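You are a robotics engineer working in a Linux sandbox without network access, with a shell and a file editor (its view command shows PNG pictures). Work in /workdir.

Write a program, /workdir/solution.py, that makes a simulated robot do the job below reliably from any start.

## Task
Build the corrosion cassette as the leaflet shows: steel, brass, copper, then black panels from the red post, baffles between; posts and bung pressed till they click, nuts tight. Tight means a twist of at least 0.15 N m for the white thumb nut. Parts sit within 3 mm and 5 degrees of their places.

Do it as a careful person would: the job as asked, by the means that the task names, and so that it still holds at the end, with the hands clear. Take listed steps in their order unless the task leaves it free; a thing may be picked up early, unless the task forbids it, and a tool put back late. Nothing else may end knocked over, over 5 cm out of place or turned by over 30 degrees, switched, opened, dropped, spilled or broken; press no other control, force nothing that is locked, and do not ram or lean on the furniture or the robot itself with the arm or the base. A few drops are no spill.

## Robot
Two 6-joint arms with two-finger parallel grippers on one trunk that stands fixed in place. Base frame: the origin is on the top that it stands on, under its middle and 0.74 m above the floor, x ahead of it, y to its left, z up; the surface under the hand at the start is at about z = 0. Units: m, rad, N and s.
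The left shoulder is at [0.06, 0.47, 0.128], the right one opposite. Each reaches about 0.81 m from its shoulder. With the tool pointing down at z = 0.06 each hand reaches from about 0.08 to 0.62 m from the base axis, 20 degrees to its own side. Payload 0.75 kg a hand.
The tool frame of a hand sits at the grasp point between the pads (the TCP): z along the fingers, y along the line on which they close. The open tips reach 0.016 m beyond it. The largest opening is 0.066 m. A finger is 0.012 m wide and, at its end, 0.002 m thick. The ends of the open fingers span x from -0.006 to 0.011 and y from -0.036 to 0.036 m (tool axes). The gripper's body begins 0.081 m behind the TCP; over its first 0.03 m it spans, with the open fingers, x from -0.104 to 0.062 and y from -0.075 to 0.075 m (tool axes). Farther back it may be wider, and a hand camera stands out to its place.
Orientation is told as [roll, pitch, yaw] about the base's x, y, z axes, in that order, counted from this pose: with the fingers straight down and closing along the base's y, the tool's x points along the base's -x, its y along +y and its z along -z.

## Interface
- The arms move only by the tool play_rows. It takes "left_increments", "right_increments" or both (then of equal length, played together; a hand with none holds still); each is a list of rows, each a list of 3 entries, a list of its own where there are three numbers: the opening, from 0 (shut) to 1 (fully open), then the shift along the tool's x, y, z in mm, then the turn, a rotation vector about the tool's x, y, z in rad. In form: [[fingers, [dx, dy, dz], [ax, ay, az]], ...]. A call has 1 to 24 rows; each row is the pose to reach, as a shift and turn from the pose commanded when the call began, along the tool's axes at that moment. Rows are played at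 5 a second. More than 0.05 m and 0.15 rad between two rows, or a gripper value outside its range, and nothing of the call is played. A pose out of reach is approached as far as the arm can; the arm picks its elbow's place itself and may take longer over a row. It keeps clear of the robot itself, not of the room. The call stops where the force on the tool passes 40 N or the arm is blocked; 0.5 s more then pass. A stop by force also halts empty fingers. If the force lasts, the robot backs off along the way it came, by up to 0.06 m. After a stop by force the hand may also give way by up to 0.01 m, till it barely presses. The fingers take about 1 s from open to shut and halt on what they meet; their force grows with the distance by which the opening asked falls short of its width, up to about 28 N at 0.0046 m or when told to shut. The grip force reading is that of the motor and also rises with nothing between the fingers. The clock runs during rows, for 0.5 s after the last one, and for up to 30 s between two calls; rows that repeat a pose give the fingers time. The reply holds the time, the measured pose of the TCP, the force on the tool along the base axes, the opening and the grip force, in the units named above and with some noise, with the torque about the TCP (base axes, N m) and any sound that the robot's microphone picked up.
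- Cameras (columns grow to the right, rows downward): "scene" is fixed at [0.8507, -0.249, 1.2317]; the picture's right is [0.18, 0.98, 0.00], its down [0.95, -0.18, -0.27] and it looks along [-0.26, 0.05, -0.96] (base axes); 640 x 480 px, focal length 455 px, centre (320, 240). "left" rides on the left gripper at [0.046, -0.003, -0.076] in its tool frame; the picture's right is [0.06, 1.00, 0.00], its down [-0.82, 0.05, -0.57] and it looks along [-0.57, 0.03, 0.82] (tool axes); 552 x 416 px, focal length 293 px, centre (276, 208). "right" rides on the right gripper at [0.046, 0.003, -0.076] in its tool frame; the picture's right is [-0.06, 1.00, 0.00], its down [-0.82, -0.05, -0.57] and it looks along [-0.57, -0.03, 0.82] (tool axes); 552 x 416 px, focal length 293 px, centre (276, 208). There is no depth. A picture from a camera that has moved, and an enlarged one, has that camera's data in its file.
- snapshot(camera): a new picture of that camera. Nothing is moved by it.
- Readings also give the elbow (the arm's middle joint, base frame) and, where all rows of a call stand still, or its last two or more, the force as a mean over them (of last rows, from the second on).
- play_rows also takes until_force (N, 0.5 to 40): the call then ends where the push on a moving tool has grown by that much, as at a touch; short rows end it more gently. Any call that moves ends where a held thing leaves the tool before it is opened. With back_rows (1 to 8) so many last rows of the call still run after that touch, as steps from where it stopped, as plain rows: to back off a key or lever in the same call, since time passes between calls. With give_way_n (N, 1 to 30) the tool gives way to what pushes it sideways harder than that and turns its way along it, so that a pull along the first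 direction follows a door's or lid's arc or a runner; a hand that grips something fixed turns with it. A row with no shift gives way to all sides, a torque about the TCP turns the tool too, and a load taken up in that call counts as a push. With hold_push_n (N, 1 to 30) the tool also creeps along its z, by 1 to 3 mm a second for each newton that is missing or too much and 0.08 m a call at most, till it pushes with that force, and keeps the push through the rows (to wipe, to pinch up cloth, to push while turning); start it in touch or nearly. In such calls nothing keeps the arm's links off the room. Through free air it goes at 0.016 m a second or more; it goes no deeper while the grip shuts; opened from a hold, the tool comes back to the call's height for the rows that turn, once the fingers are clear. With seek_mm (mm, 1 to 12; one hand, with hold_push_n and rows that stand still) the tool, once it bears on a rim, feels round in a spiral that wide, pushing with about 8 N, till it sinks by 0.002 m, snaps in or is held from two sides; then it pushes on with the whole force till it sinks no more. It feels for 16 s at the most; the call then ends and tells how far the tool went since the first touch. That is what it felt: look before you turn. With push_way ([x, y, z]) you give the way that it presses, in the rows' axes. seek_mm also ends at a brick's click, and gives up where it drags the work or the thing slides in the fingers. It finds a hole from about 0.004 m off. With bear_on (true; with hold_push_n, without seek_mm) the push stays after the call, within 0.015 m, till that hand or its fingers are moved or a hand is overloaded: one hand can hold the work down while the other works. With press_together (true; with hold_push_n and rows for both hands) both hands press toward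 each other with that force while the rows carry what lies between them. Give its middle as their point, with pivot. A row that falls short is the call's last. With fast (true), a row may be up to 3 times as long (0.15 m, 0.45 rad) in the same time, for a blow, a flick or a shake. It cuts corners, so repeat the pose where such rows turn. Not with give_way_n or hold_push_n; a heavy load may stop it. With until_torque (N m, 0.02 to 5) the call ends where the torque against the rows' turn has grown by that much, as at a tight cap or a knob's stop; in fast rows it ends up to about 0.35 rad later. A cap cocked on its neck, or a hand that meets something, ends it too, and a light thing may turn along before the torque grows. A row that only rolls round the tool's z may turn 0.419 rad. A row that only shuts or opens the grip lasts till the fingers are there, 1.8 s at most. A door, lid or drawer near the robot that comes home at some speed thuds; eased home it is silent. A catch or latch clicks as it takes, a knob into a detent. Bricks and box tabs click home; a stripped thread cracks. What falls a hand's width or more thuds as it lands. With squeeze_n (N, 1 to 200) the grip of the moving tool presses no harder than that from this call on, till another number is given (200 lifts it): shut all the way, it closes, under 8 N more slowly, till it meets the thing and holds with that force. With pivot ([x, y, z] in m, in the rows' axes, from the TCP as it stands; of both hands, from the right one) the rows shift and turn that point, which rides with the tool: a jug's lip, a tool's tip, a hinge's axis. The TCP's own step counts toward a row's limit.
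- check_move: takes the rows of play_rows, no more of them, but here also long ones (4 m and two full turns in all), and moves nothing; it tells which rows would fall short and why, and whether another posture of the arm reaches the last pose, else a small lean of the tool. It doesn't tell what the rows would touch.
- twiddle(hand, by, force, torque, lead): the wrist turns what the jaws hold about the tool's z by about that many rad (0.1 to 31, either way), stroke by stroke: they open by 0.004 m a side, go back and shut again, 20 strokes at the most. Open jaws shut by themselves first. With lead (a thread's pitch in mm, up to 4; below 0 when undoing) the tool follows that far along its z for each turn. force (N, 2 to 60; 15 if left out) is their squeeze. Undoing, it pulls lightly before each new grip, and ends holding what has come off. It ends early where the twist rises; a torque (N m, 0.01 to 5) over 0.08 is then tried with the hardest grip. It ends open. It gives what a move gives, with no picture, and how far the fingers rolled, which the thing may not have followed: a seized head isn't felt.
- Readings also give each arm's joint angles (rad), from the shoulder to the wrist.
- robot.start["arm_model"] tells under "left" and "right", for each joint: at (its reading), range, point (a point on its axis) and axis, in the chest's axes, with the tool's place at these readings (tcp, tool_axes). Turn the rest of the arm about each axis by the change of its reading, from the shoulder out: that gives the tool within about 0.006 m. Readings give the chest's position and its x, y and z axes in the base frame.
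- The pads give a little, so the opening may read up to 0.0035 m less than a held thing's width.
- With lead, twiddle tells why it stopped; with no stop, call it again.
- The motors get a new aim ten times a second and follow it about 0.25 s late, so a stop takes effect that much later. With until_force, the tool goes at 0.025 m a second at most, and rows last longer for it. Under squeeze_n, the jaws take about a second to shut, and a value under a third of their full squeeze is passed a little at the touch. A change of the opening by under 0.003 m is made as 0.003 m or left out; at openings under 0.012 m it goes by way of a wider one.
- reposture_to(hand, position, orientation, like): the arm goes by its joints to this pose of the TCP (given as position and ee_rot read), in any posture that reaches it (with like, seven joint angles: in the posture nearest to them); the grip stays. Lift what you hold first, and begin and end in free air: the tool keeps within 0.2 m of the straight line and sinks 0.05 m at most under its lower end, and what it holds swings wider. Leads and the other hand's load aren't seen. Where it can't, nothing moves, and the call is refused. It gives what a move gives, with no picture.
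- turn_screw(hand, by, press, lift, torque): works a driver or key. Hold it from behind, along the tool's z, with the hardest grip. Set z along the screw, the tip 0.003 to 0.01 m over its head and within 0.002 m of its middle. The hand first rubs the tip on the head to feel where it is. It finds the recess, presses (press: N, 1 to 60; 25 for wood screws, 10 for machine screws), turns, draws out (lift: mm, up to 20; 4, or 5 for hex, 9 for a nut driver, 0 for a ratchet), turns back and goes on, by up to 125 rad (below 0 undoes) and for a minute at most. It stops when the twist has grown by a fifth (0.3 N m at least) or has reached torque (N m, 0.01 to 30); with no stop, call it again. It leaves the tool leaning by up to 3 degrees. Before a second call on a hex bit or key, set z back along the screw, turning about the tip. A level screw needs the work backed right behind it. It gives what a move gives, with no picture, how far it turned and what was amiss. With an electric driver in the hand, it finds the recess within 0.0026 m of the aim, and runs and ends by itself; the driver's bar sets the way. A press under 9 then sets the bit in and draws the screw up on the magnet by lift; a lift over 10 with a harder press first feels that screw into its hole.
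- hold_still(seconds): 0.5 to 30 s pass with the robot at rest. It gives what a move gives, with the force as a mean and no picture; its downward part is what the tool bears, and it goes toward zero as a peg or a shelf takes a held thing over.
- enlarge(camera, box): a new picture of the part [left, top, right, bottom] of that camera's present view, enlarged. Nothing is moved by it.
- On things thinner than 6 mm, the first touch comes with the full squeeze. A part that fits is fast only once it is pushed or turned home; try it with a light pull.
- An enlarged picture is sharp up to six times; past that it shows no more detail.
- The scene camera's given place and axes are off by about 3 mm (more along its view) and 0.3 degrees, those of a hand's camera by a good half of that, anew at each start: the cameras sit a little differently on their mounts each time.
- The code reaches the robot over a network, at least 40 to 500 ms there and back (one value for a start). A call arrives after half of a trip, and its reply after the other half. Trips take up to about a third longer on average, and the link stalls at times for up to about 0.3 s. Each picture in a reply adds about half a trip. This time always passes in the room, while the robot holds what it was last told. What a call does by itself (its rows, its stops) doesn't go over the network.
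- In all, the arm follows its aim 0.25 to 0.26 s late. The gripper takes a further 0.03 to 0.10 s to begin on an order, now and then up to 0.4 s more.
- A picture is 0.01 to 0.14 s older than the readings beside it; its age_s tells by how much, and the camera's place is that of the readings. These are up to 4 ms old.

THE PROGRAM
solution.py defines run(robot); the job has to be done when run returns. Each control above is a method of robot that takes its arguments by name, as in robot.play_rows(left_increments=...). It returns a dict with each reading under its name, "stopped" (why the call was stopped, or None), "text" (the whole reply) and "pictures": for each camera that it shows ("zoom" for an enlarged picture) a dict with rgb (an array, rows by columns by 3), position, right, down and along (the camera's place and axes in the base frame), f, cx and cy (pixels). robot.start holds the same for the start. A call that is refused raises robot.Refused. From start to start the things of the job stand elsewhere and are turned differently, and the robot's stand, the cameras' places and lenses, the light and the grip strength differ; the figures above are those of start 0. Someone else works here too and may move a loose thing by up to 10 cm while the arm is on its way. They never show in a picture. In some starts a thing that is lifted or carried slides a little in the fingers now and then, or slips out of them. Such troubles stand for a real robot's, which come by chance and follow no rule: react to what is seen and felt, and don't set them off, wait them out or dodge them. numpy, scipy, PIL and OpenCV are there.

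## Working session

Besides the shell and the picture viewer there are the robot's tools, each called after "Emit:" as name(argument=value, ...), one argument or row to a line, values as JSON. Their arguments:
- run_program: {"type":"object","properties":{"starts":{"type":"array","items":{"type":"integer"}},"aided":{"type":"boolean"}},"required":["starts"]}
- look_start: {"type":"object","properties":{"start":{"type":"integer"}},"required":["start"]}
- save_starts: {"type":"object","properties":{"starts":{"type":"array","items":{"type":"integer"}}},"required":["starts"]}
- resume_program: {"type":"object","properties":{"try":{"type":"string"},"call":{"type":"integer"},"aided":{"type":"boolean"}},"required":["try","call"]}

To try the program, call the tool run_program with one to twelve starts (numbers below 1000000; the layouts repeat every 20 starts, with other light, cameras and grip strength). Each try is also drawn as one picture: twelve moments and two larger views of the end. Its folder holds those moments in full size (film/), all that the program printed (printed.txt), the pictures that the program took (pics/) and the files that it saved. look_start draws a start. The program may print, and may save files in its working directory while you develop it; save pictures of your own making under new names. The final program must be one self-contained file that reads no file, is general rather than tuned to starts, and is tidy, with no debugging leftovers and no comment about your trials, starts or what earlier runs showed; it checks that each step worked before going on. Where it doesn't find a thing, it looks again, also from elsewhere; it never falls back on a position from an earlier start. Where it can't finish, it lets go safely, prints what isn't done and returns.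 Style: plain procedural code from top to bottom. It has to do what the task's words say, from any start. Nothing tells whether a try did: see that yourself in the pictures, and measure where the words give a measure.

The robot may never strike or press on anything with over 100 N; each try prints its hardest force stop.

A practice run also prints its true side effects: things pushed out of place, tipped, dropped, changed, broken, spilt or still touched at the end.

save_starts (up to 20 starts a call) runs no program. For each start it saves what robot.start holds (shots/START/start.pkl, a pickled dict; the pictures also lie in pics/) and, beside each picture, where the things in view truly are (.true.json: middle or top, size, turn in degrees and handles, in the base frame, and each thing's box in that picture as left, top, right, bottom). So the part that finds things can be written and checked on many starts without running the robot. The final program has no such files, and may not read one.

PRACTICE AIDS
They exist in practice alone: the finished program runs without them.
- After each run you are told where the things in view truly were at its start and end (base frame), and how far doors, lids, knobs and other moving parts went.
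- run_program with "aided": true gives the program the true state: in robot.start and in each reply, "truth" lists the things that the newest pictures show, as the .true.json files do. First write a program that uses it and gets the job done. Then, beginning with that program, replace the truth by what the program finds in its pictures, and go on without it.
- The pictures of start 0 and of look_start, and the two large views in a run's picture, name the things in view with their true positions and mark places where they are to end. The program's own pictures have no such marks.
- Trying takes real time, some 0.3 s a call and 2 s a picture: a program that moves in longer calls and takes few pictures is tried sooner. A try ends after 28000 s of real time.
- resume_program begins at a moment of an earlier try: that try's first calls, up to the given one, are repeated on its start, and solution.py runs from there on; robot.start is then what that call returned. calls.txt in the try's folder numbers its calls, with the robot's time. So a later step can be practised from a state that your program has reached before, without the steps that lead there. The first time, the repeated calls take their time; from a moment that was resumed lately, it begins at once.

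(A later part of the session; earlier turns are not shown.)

View /workdir/pics/a.png

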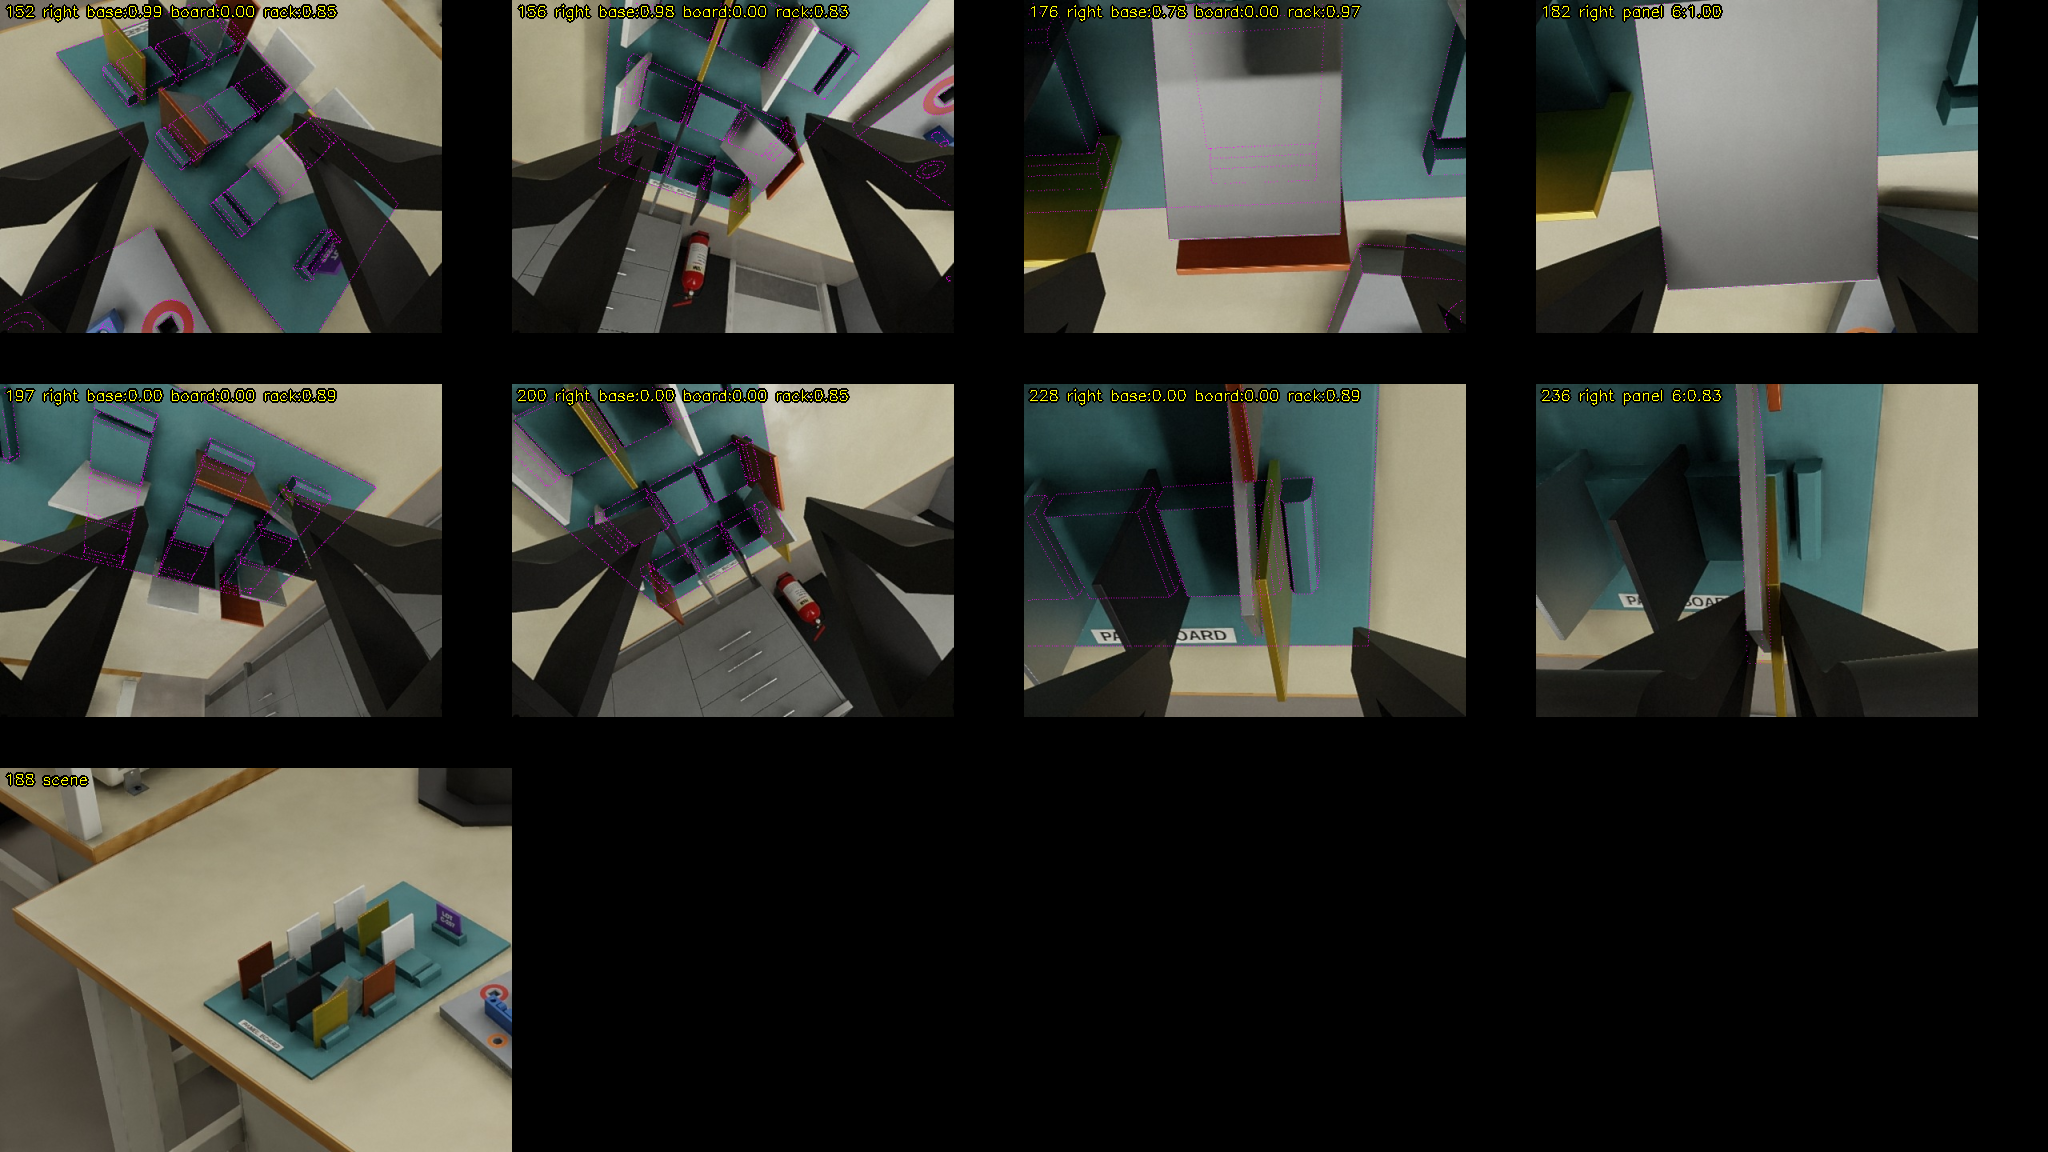

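```bash
cd /workdir/dev; ls; wc -l p*.py
```

```text
_cfg.py
_plans.py
cal.pkl
ch1.py
ch10.py
ch11.py
ch12.py
ch2.py
ch3.py
ch4.py
ch5.py
ch6.py
ch7.py
ch8.py
ch9.py
dbg.py
e1.py
e2.py
e3.py
e4.py
e5.py
e6.py
e7.py
e8.py
e9.py
ed.py
fallen_140.pkl
fallen_146.pkl
fallen_152.pkl
fallen_157.pkl
fallen_rel.pkl
fin.py
go.py
lay.py
lg.sh
lib0.py
mk.sh
o1.txt
o2.txt
old_p3.txt
old_p9b.txt
p0_geom.py
p1_shapes.py
p2_parts.py
p3_vision.py
p4_state.py
p5_rows.py
p5z_kinds.py
p6_room.py
p6t_travel.py
p7_look.py
p8_find.py
p9a_plan.py
p9b_handle.py
p9c_nuts.py
p9d_run.py
plans.py
q1.py
rp.py
s1.txt
s1_old.txt
s2.txt
s2_old.txt
s3.txt
s4.txt
s5.txt
sim.py
t1.py
t10.py
t11.py
t12.py
t13.py
t14.py
t15.py
t16.py
t17.py
t18.py
t19.py
t2.py
t20.py
t21.py
t22.py
t23.py
t3.py
t30.py
t31.py
t32.py
t33.py
t34.py
t35.py
t36.py
t37.py
t38.py
t39.py
t4.py
t40.py
t41.py
t42.py
t43.py
t44.py
t45.py
t5.py
t6.py
t7.py
t8.py
t9.py
u.py
util.py
v.py
x1.py
x2.py
x3.py
x4.py
x5.py
x6.py
x7.py
    88 p0_geom.py
    91 p1_shapes.py
    64 p2_parts.py
   186 p3_vision.py
   206 p4_state.py
   157 p5_rows.py
    71 p5z_kinds.py
   106 p6_room.py
    65 p6t_travel.py
   140 p7_look.py
   499 p8_find.py
   145 p9a_plan.py
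   398 p9b_handle.py
    88 p9c_nuts.py
   106 p9d_run.py
     6 plans.py
  2416 total
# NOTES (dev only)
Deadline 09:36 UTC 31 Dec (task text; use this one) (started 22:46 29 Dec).
```

```bash
cd /workdir/dev; cat p9d_run.py
```

```text
# ---------------------------------------------------------------- the job

MOST_MISHAPS = 7


def steps():
    """The leaflet's steps in their order: the colour and kind of each part, and its place on the base."""
    return ([("orange", "bung", shift(-80, -48, 18)), ("blue", "rail", shift(0, -24, 18)),
             ("blue", "rail", shift(0, 24, 18) @ frame(turn(Z, 180)))]
            + [(colour, "panel", shift(x, 0, 26)) for colour, x in zip(PANEL_ORDER, SLOTS)]
            + [("red", "post", shift(-148, 0, 18)), ("green", "post", shift(148, 0, 18)), ("grey", "keeper", shift(0, 0, 87))]
            + [("white", "nut", shift(x, 0, 99)) for x in (-148, 148)] + [("purple", "tag", shift(70, -52, 18))])


def parts_left(colour=None, kind=None):
    return [name for name, node in NODES.items() if node.get("colour") and not node.get("done")
            and (kind is None or node["colour"] == colour and node["kind"] is KINDS[kind])]


def do_step(colour, kind, goal):
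    names = [name for name in parts_left(colour, kind) if is_known(name)]
    if not names:
        raise Trouble(f"no {colour} {kind} is to be seen")
    name = bring(names, moved(goal, THREAD * Z) if kind == "nut" else goal)
    if kind == "nut":
        screw_down(name, goal)
    set_node(name, frame(NODES[name]["place"][:3, :3], goal[:3, 3]), doubt(0.3, 0.5), "base", fast=kind in ("rail", "post"), done=True)


def draw_back():
    """Bring both arms up out of the work and to rest, with what they hold."""
    for hand in HANDS:
        if not ARM[hand]["holds"]:
            set_fingers(hand, max(ARM[hand]["opening"], ARM[hand]["width"] + SLACK))
    map_room()
    for hand in sorted(HANDS, key=lambda hand: bool(ARM[hand]["holds"])):
        if room_for(hand, joints(hand)[None])[0] < 10 * MM:
            (lift if ARM[hand]["holds"] else back_off)(hand)
        way = joints(hand) - np.outer([0, 0.2], np.eye(6)[1])
        if where(hand)[2, 3] < 0.16 and shortfall(hand, way) < 5 * MM:
            play(hand, in_rows(hand, way))
        rest(hand)


def take_stock_again():
    """After a mishap, see what has moved and find it again."""
    draw_back()
    view = survey()
    for name in filter(is_known, FIXTURES):
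        after_contact(name)
        NODES[name]["known"] = measure(name, crop(view, corners_of(name)), 0.6, may_have_slid(name)) is not False
    if not find_fixtures(view) and not is_known("base"):
        raise Trouble("the base cannot be seen")
    for name in filter(is_known, parts_left()):
        if NODES[name]["parent"] not in HANDS:
            share = 0.6 if NODES[name]["parent"] is None else 0.4
            NODES[name]["known"] = measure(name, crop(view, corners_of(name)), share) is not False
    for name in parts_left():
        if not is_known(name):
            NODES[name].pop("place", None)
            find_fallen(name, view)
    map_room()


def let_go_safely():
    """Lay down what the hands still hold, and leave the arms clear of the work."""
    for hand in 2 * HANDS:
        name = ARM[hand]["holds"]
        if name:
            map_room()
            spots = free_spots(dict(NODES[name]["kind"], steady=3))
            spots = spots[:, None] @ NODES[name]["kind"]["turns"]
            cost, at = least(tool_costs(hand, tool_for(name, spots), NODES[name]["width"] + GAPE))
            if np.isfinite(cost):
                set_down(name, spots[at])
    draw_back()


def run(robot):
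    begin(robot)
    left, mishaps, reason = steps(), 0, None
    failures = (Trouble, robot.Refused, ValueError)
    try:
        take_stock()
    except failures as trouble:
        reason, mishaps = trouble, MOST_MISHAPS
    while left and mishaps < MOST_MISHAPS:
        try:
            if mishaps:
                take_stock_again()
            do_step(*left[0])
            left, mishaps = left[1:], 0
        except failures as trouble:
            reason, mishaps = trouble, mishaps + 1
            for name in parts_left(*left[0][:2]):
                NODES[name]["misses"] = 0.7 * mishaps
    try:
        let_go_safely()
    except failures as trouble:
        print(f"The arms are not back at rest, as {trouble}.")
    if left:
        print(f"Stopped, as {reason}. Not done:", ", ".join(f"{colour} {kind}" for colour, kind, _ in left))
    else:
        print("The cassette is built.")
```

```bash
cd /workdir/dev; cat p9b_handle.py
```

```text
# ---------------------------------------------------------------- handling parts

FIXTURES = ("base", "board", "rack")
PADS = np.array([3, 0, 12]) * MM


def in_tool_axes(name, millimetres, degrees):
    """A doubt about a held part that is given at the pads, along the tool's axes."""
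    carry = adjoint(inv(NODES[name]["T"]) @ frame(p=PADS))
    return carry @ doubt(np.array(millimetres), np.array(degrees)) @ carry.T


def may_have_slid(name):
    """How far off a thing is looked for. A held one slides only along the pads, a large one only along the table."""
    node = NODES[name]
    if node["parent"] in HANDS:
        return in_tool_axes(name, [8, 1, 8], [4, 15, 2])
    if name in FIXTURES:
        return upright_doubt(where(name), [8, 8, 0], [0, 0, 3])
    return doubt(0, 0) if node.get("done") else doubt(4, 7) if "place" in node else doubt(10, 12)


def after_contact(name):
    """A touch may have shifted a thing a little on the table, or in the fingers."""
    held = NODES[name]["parent"] in HANDS
    loosen(name, in_tool_axes(name, [1, 0.3, 1], [2, 2, 1]) if held else upright_doubt(where(name), [0.6, 0.6, 0], [0, 0, 0.25]))


def hold(hand, name, grip, width):
    """Note a part as held. The pads centre it and square it; along them it stays as it was met."""
    met = step_of(inv(where(hand)) @ where(name) @ grip) * [1, 0, 1, 0, 1, 0]
    for arm in ARM.values():
        arm["holds"] = None if arm["holds"] == name else arm["holds"]
    set_node(name, frame_of(met) @ inv(grip), np.zeros((6, 6)), hand, width=width, known=True)
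    loosen(name, in_tool_axes(name, [1.2, 0.5, 1.2], [2.5, 2.5, 1.5]))
    ARM[hand]["holds"] = name


def let_go(hand, parent, gap):
    name, ARM[hand]["holds"] = ARM[hand]["holds"], None
    set_fingers(hand, NODES[name]["width"] + gap)
    attach(name, parent)
    loosen(name, doubt(1.5, 2.5))


def lift(hand):
    play(hand, line_to(hand, moved(where(hand), 0.035 * Z), 6 * MM), free=False)


def back_off(hand):
    """Draw a hand back along its fingers, or more steeply if something stands behind it."""
    back = -0.045 * where(hand)[:3, 2]
    ways = [line_to(hand, moved(where(hand), back + share * (0.045 * Z - back))) for share in (0, 0.4, 0.8)]
    play(hand, max(ways, key=lambda way: min(room_at(apply(tool_at(hand, way), GRIPPER_SKIN)).min(), 10 * MM)), free=False)


def look(camera, names, points):
    """Take a picture of some points and measure some things in it; tells of each whether it is there."""
    view = picture_of(camera, points)
    return [measure(name, view, stray=may_have_slid(name)) for name in names]


def measure_fixtures(view, least=None):
    """Measure the base and the boards in a picture; tells which of them are not where they should be."""
    return [name for name in FIXTURES if is_known(name) and measure(name, view, least, may_have_slid(name)) is False]


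def check_fixtures():
    """Close up, one slot looks like the next; so see from above that nobody has moved the base or a board."""
    gone = measure_fixtures(picture_of("scene", np.concatenate([corners_of(name) for name in FIXTURES]), 0), 0.45)
    if gone:
        raise Trouble(f"the {gone[0]} has been moved")


def find_roll(name, view):
    """A post that has fallen may have rolled any way; its square peg tells."""
    screens, spread = screens_for(view["camera"], [name]), doubt(0.3, [0.4, 0.4, 8])
    fits = [fit([refresh(view)], [(POST, np.eye(4))], where(name) @ frame(turn(Z, roll)), spread, screens, most=2000)
            for roll in range(-30, 46, 15)]
    found = max(fits, key=lambda entry: entry[3] * (entry[2] - 0.6))[0]
    NODES[name]["T"] = NODES[name]["T"] @ frame(turn(Z, heading((inv(where(name)) @ found)[:3, 0])))


def rule_out_lookalikes(name, view):
    """From afar a loose part may be mistaken for itself turned over or, if it is a rail, moved along by some teeth."""
    kind, T = NODES[name]["kind"], where(name)
    others = [frame(turn(axis, 180), kind["middle"]) @ frame(p=-kind["middle"]) for axis in (X, Y, Z)]
    others = [] if kind is KINDS["panel"] or kind is KINDS["tag"] else others[:1] if len(kind["turns"]) > 1 else others
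    others += [shift(x, 0, 0) for x in SLOTS if x and kind is KINDS["rail"]]
    screens, spread, fits = screens_for(view["camera"], [name]), doubt(2.5, np.clip(0.2 / kind["size"], 1.5, 8)), []
    for other in [np.eye(4)] + others:
        found, _, share, count = fit([refresh(view)], [(kind["form"], np.eye(4))], T @ other, spread, screens, most=1500)
        fits.append((count * (share - 0.6) * (1 if fits else 1.08) - 10 * bool(fits), found))
    best = max(range(len(fits)), key=lambda k: fits[k][0])
    if best and fits[best][0] > 0:
        set_node(name, fits[best][1], spread)
        measure(name, view)


def close_in(hand, name, grip, width):
    """Come up to a part, look at it, put the fingers round it and shut them. False if it lies otherwise than planned."""
    node, planned = NODES[name], where(name) @ grip
    ARM[hand]["opening"] = min(FULL_OPENING, width + 36 * MM)
    travel(hand, joints_to(hand, planned @ STANDOFF), node["parent"] not in HANDS)
    check_fixtures()
    view = picture_of(hand, np.r_[corners_of(name), apply(planned, patch((-30, 30), (-30, 30), [15]))])
    measure_fixtures(view)
    seen = measure(name, view, stray=may_have_slid(name) + doubt(2, 1))
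    if node["parent"] is None:
        rule_out_lookalikes(name, view)
        seen = seen or measure(name, view)
        if node["kind"] is KINDS["post"]:
            find_roll(name, view)
    if not seen:
        node["known"] = node["parent"] in HANDS
        raise Trouble(f"the {name} is not where it was")
    off = step_of(inv(planned) @ where(name) @ grip)
    if np.linalg.norm(off[:3]) > 9 * MM or np.linalg.norm(off[3:]) > 0.2:
        return False
    ARM[hand]["opening"] = min(FULL_OPENING, width + GAPE)
    if all(settle(hand, where(name) @ grip @ shift(0, 0, -back), within * MM, 4) < 5.5 * MM for back, within in ((28, 2), (0, 1))):
        set_fingers(hand, 0)
        if grips_well(hand, width):
            return True
        set_fingers(hand, width + GAPE)
    back_off(hand)
    raise Trouble(f"the {hand} hand has missed the {name}")


def check_hold(name):
    """See how a part sits in its hand."""
    loosen(name, in_tool_axes(name, [1, 0.2, 1], [1, 2, 0.5]))
    return look(NODES[name]["parent"], [name], corners_of(name))[0]


def take(hand, name, grip, width, skew):
    """Take up a part and lift it clear."""
    support = NODES[name]["parent"]
    if close_in(hand, name, grip @ skew, width):
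        NODES[name]["source"] = where(name)
        hold(hand, name, grip, width)
        lift(hand)
        if support:
            after_contact(support)
        elif NODES[name]["kind"] is KINDS["post"]:
            loosen(name, doubt(0, [0, 0, 7]))
        check_hold(name)


def hand_over(name, grips):
    """Pass a part to the other hand, in the first of the grips for which the arms can meet."""
    giver = NODES[name]["parent"]
    taker = OTHER[giver]
    for grip, width in grips:
        posture = meeting(name, grip)
        if posture is not None:
            break
    else:
        raise Trouble("the hands cannot meet")
    travel(giver, posture)
    before = NODES[name]["T"]
    check_hold(name)
    if not has_slid(name, before) and close_in(taker, name, grip, width):
        gap = NODES[name]["width"] + GAPE
        ARM[giver]["holds"] = None
        set_fingers(giver, gap)
        hold(taker, name, grip, width)
        back_off(giver)
        check_hold(name)


def turned_by(name, T):
    """By how many degrees a frame turns a part; a round one may spin freely."""
    return angle(T[:3, 2], Z) if len(NODES[name]["kind"]["turns"]) > 4 else np.degrees(np.linalg.norm(rotvec(T[:3, :3])))


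def has_slid(name, before):
    """Whether a held part sits so differently in its hand that the plan for it no longer stands."""
    pads = apply(inv(before), PADS) - apply(inv(NODES[name]["T"]), PADS)
    return np.linalg.norm(pads) > 4 * MM or turned_by(name, inv(before) @ NODES[name]["T"]) > 7


def tool_for(name, T):
    """The tool frame that brings a held part to T."""
    return T @ inv(NODES[name]["T"])


def set_down(name, spot):
    """Put a part down for a while."""
    hand, before = NODES[name]["parent"], NODES[name]["T"]
    travel(hand, joints_to(hand, tool_for(name, moved(spot, 0.03 * Z))))
    check_hold(name)
    if has_slid(name, before):
        return
    settle(hand, tool_for(name, moved(spot, 6 * MM * Z)), 2 * MM)
    play(hand, line_to(hand, tool_for(name, moved(spot, -1.5 * MM * Z)), 3 * MM), free=False)
    let_go(hand, None, GAPE)
    back_off(hand)
    view = picture_of(hand, np.r_[corners_of(name), apply(spot, patch((-30, 30), (-30, 30), (-30, 30)))])
    measure_fixtures(view)
    if not measure(name, view, stray=may_have_slid(name)):
        raise Trouble(f"the {name} has not stayed where it was put")


# ---------------------------------------------------------------- putting parts in their places

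def seat_points(name, goal):
    """Points on the lower end of a held part, and points round the mouth of its place."""
    kind = NODES[name]["kind"]
    low = kind["skin"][kind["skin"][:, 2] < kind["skin"][:, 2].min() + 22 * MM]
    low = low[RANDOM.permutation(len(low))[:40]]
    mouth = apply(where("base") @ goal, low * [1, 1, 0] + (low[:, 2].min() + kind["depth"] + 2 * MM) * Z)
    return apply(where(name), low), mouth


def watch(name, goal, hands):
    """See from the hands how a part stands against its place, and from above too if they leave a doubt."""
    points = np.r_[corners_of(name), seat_points(name, goal)[1], apply(where("base") @ goal, patch((-35, 35), (-35, 35), [0]))]
    names = ["base"] + ["keeper"] * (NODES[name]["kind"] is KINDS["nut"]) + [name]
    seen = [look(hand, names, points) for hand in hands]
    if np.trace(spread_against(name, "base")[:3, :3]) > (0.8 * MM) ** 2 or not all(np.any(np.equal(seen, True), 0)):
        seen.append(look("scene", names, points))
    if not any(any(verdicts[:-1]) for verdicts in seen):
        raise Trouble("the base is not where it should be")
    if not any(verdicts[-1] for verdicts in seen):
        raise Trouble(f"the {name} is not where it should be")


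def offset_of(name, goal):
    """How far a part's middle is from its place, along the axes of that place, and by how many degrees it is off."""
    middle, T = NODES[name]["kind"]["middle"], inv(where("base") @ goal) @ where(name)
    return apply(T, middle) - middle, turned_by(name, T)


def bear_down(hand, name, forces):
    """Push a part straight down, harder and harder, till it clicks. If it leans, its top is drawn upright."""
    aim, start, clicks = where(hand), where(hand)[:3, 3], LINK["clicks"]
    lean, held = lean_for(hand, where(name)[:3, 3], -Z), ARM[hand]["holds"]
    for force in forces:
        if NODES[name]["kind"]["clicks"] and (held or force == forces[0]):
            lever = (apply(where(hand), PADS) - where(name)[:3, 3])[2] + 3 * MM
            aim = moved(aim, np.clip(-lever * where(name)[:3, 2] * [1, 1, 0], -2 * MM, 2 * MM))
        aim[2, 3] = where(hand)[2, 3]
        stopped = play(hand, joints_to(hand, aim) + np.outer([0.85, 1, 1, 1, 1], force * lean), free=False)
        if stopped or LINK["clicks"] > clicks or np.linalg.norm(where(hand)[:3, 3] - start) > 12 * MM:
            break
        if held:
            after_contact(name)
            look(OTHER[hand], ["base", name], np.r_[corners_of(name), apply(where(name), patch((-35, 35), (-35, 35), [0]))])
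    play(hand, joints(hand) + np.outer([0.5, 0, 0], force * lean), free=False)
    after_contact("base")


def lower(name, goal, aside):
    """Bring a held part down into its place, and press it if it is a push fit. If it stands on the rim, draw it up again."""
    node = NODES[name]
    hand, kind, clicks = node["parent"], node["kind"], LINK["clicks"]

    def above(height):
        return tool_for(name, moved(where("base") @ goal, aside + height * Z))

    def offset():
        after_contact(name)
        after_contact("base")
        watch(name, goal, (OTHER[hand], hand))
        return offset_of(name, goal)[0]

    settle(hand, above(kind["depth"] + 3 * MM), 0.8 * MM)
    for height in (max(kind["depth"] - 6 * MM, 0), kind["drop"] - 1.5 * MM):
        play(hand, line_to(hand, above(height), 2.5 * MM), free=False)
        if offset_of(name, goal)[0][2] > max(height + 2.5 * MM, kind["depth"] - 4 * MM):
            break
    off = offset()
    if kind["clicks"] and LINK["clicks"] == clicks and (np.linalg.norm(off[:2]) < 2 * MM or off[2] < kind["depth"] - 2 * MM):
        bear_down(hand, name, range(8, 33, 4))
        off = offset()
    node["clicked"] = LINK["clicks"] > clicks
    if node["clicked"] or off[2] < max(kind["drop"] + 2 * MM, kind["depth"] - (2.5 if kind["clicks"] else 4) * MM):
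        return True
    play(hand, line_to(hand, moved(where(hand), 8 * MM * Z), 4 * MM), free=False)
    return False


def insert(name, goal):
    """Put a held part in its place and let go of it."""
    node = NODES[name]
    hand, kind, before = node["parent"], node["kind"], node["T"]
    other = OTHER[hand]
    travel(hand, joints_to(hand, tool_for(name, moved(where("base") @ goal, (kind["depth"] + 20 * MM) * Z))))
    check_fixtures()
    loosen(name, in_tool_axes(name, [1, 0.2, 1], [1, 2, 0.5]))
    ARM[other]["opening"] = FULL_OPENING
    own = unit((where(hand + " lens")[:3, 3] - where(name)[:3, 3]) * [1, 1, 0])
    aim_camera(other, [*seat_points(name, goal), apply(where(name), kind["hull"][-40:])], max(0.15, 1.8 * kind["size"]),
               lambda ways: 4 * np.abs(ways[:, 2] - 0.62) + 1.5 * (ways @ own) ** 2, [name], 4.0)
    watch(name, goal, (other, hand))
    for attempt in range(6):
        if has_slid(name, before):
            return
        settle(hand, tool_for(name, moved(where("base") @ goal, (kind["depth"] + 5 * MM) * Z)), 1.5 * MM)
        watch(name, goal, (other, hand))
        if not has_slid(name, before) and lower(name, goal, turn(Z, 90 * attempt) @ X * MM * (attempt > 1)):
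            break
    else:
        raise Trouble(f"the {name} does not go into its place")
    fall = offset_of(name, goal)[0][2] * (node["clicked"] or not kind["clicks"])
    let_go(hand, "base", SLACK)
    node.update(T=moved(node["T"], -fall * Z), place=goal)
    loosen(name, doubt(fall / MM * Z, 0))
    back_off(hand)
    watch(name, goal, (other, hand))


def push_home(name, forces):
    """Push on the crown of a part that stands in its place, with the lowest corners of the fingertips.

    A push fit that leans is pushed on its high side."""
    kind = NODES[name]["kind"]
    neck = 8 * MM * (kind is KINDS["post"])
    pokes = [grip @ shift(4.5 * np.sign(grip[2, 0] - 0.1), 0, 0) for grip, _, _ in grips_at([(0, 0, 0)], [Y], 0, TILTS, beyond=0)]
    pokes = kind["crown"] @ KINDS["nut"]["turns"][:, None] @ np.array(pokes)
    map_room([name])
    leaning = 3 * (1 + pokes[..., 2, 2]) + np.abs(pokes[..., 0, 1]) * (kind is KINDS["tag"])
    costs = np.array([tool_costs(hand, where(name) @ pokes, 2.5 * neck) + leaning for hand in HANDS])
    cost, (k, *at) = least(costs + RANDOM.uniform(0, 0.3, costs.shape))
    if not np.isfinite(cost):
        raise Trouble(f"the {name} cannot be reached to push it home")
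    hand, poke = HANDS[k], pokes[tuple(at)]
    map_room()
    ARM[hand]["opening"] = FULL_OPENING / 2
    travel(hand, joints_to(hand, where(name) @ poke @ STANDOFF))
    watch(name, NODES[name]["place"], [hand])
    slant = where(name)[:3, 2] * [1, 1, 0] * (kind is KINDS["bung"])
    touch = moved(where(name) @ poke, -unit(slant) * min(4 * MM, 0.08 * np.linalg.norm(slant)))
    ARM[hand]["opening"] = 2.5 * neck
    settle(hand, moved(touch, 6 * MM * Z))
    set_fingers(hand, 0)
    clicks, high = LINK["clicks"], 0 if kind["clicks"] else offset_of(name, NODES[name]["place"])[0][2]
    play(hand, line_to(hand, moved(touch, -max(high, 1.5 * MM) * Z), 2.5 * MM), free=False)
    bear_down(hand, name, forces)
    NODES[name]["clicked"] |= LINK["clicks"] > clicks
    loosen(name, doubt(np.array([1, 1, 4]), 4))
    set_fingers(hand, 2.5 * neck)
    back_off(hand)
    set_fingers(hand, FULL_OPENING / 2)
    watch(name, NODES[name]["place"], [hand])


def is_seated(name):
    """Whether a part that was put in its place sits there as it should; if it only stands high or leans, it is pushed home."""
    node, kind = NODES[name], NODES[name]["kind"]
    for last in (False, False, False, True):
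        off, turned = offset_of(name, node["place"])
        low = off[2] < (3 if kind is KINDS["nut"] else 1.8) * MM
        if kind["clicks"] and node["clicked"]:
            if last or low and turned < 3.5:
                return True
        elif np.linalg.norm(off[:2]) > 4 * MM or turned > 8 + 8 * kind["clicks"] or off[2] > kind["depth"] - 2.5 * MM:
            return False
        elif low and (last or not kind["clicks"]):
            return True
        if not last:
            push_home(name, (4, 8) if not kind["clicks"] else range(12, 25 if node["clicked"] else 37, 4))
    return False


def bring(names, goal):
    """Bring one of these parts to a place on the base, and tell which."""
    for _ in range(14):
        names = [name for name in names if NODES[name]["parent"] in HANDS or "place" in NODES[name]] or names
        if "place" in NODES[names[0]]:
            if is_seated(names[0]):
                return names[0]
            del NODES[names[0]]["place"]
        held = NODES[names[0]]["parent"] in HANDS
        for handing, staging, enough in ((False, False, 4.5), (True, False, 11), (True, True, np.inf)):
            map_room(names if len(names) == 1 else ())
            plan, options = prospects(names[0], goal, handing, staging), []
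            for name in names:
                map_room([name])
                options.append((best_next(name, plan, handing) if held else best_take(name, plan, staging)) + (name,))
            cost, what, *how, name = min(options, key=lambda option: option[0])
            if cost < enough:
                break
        else:
            raise Trouble(f"there is no way to handle the {names[0]}")
        map_room()
        if not held:
            take(what, name, *how)
        elif what == "hand over":
            hand_over(name, *how)
        elif what == "set down":
            set_down(name, *how)
        else:
            insert(name, goal @ how[0])
    raise Trouble(f"the {names[0]} does not get to its place")
```

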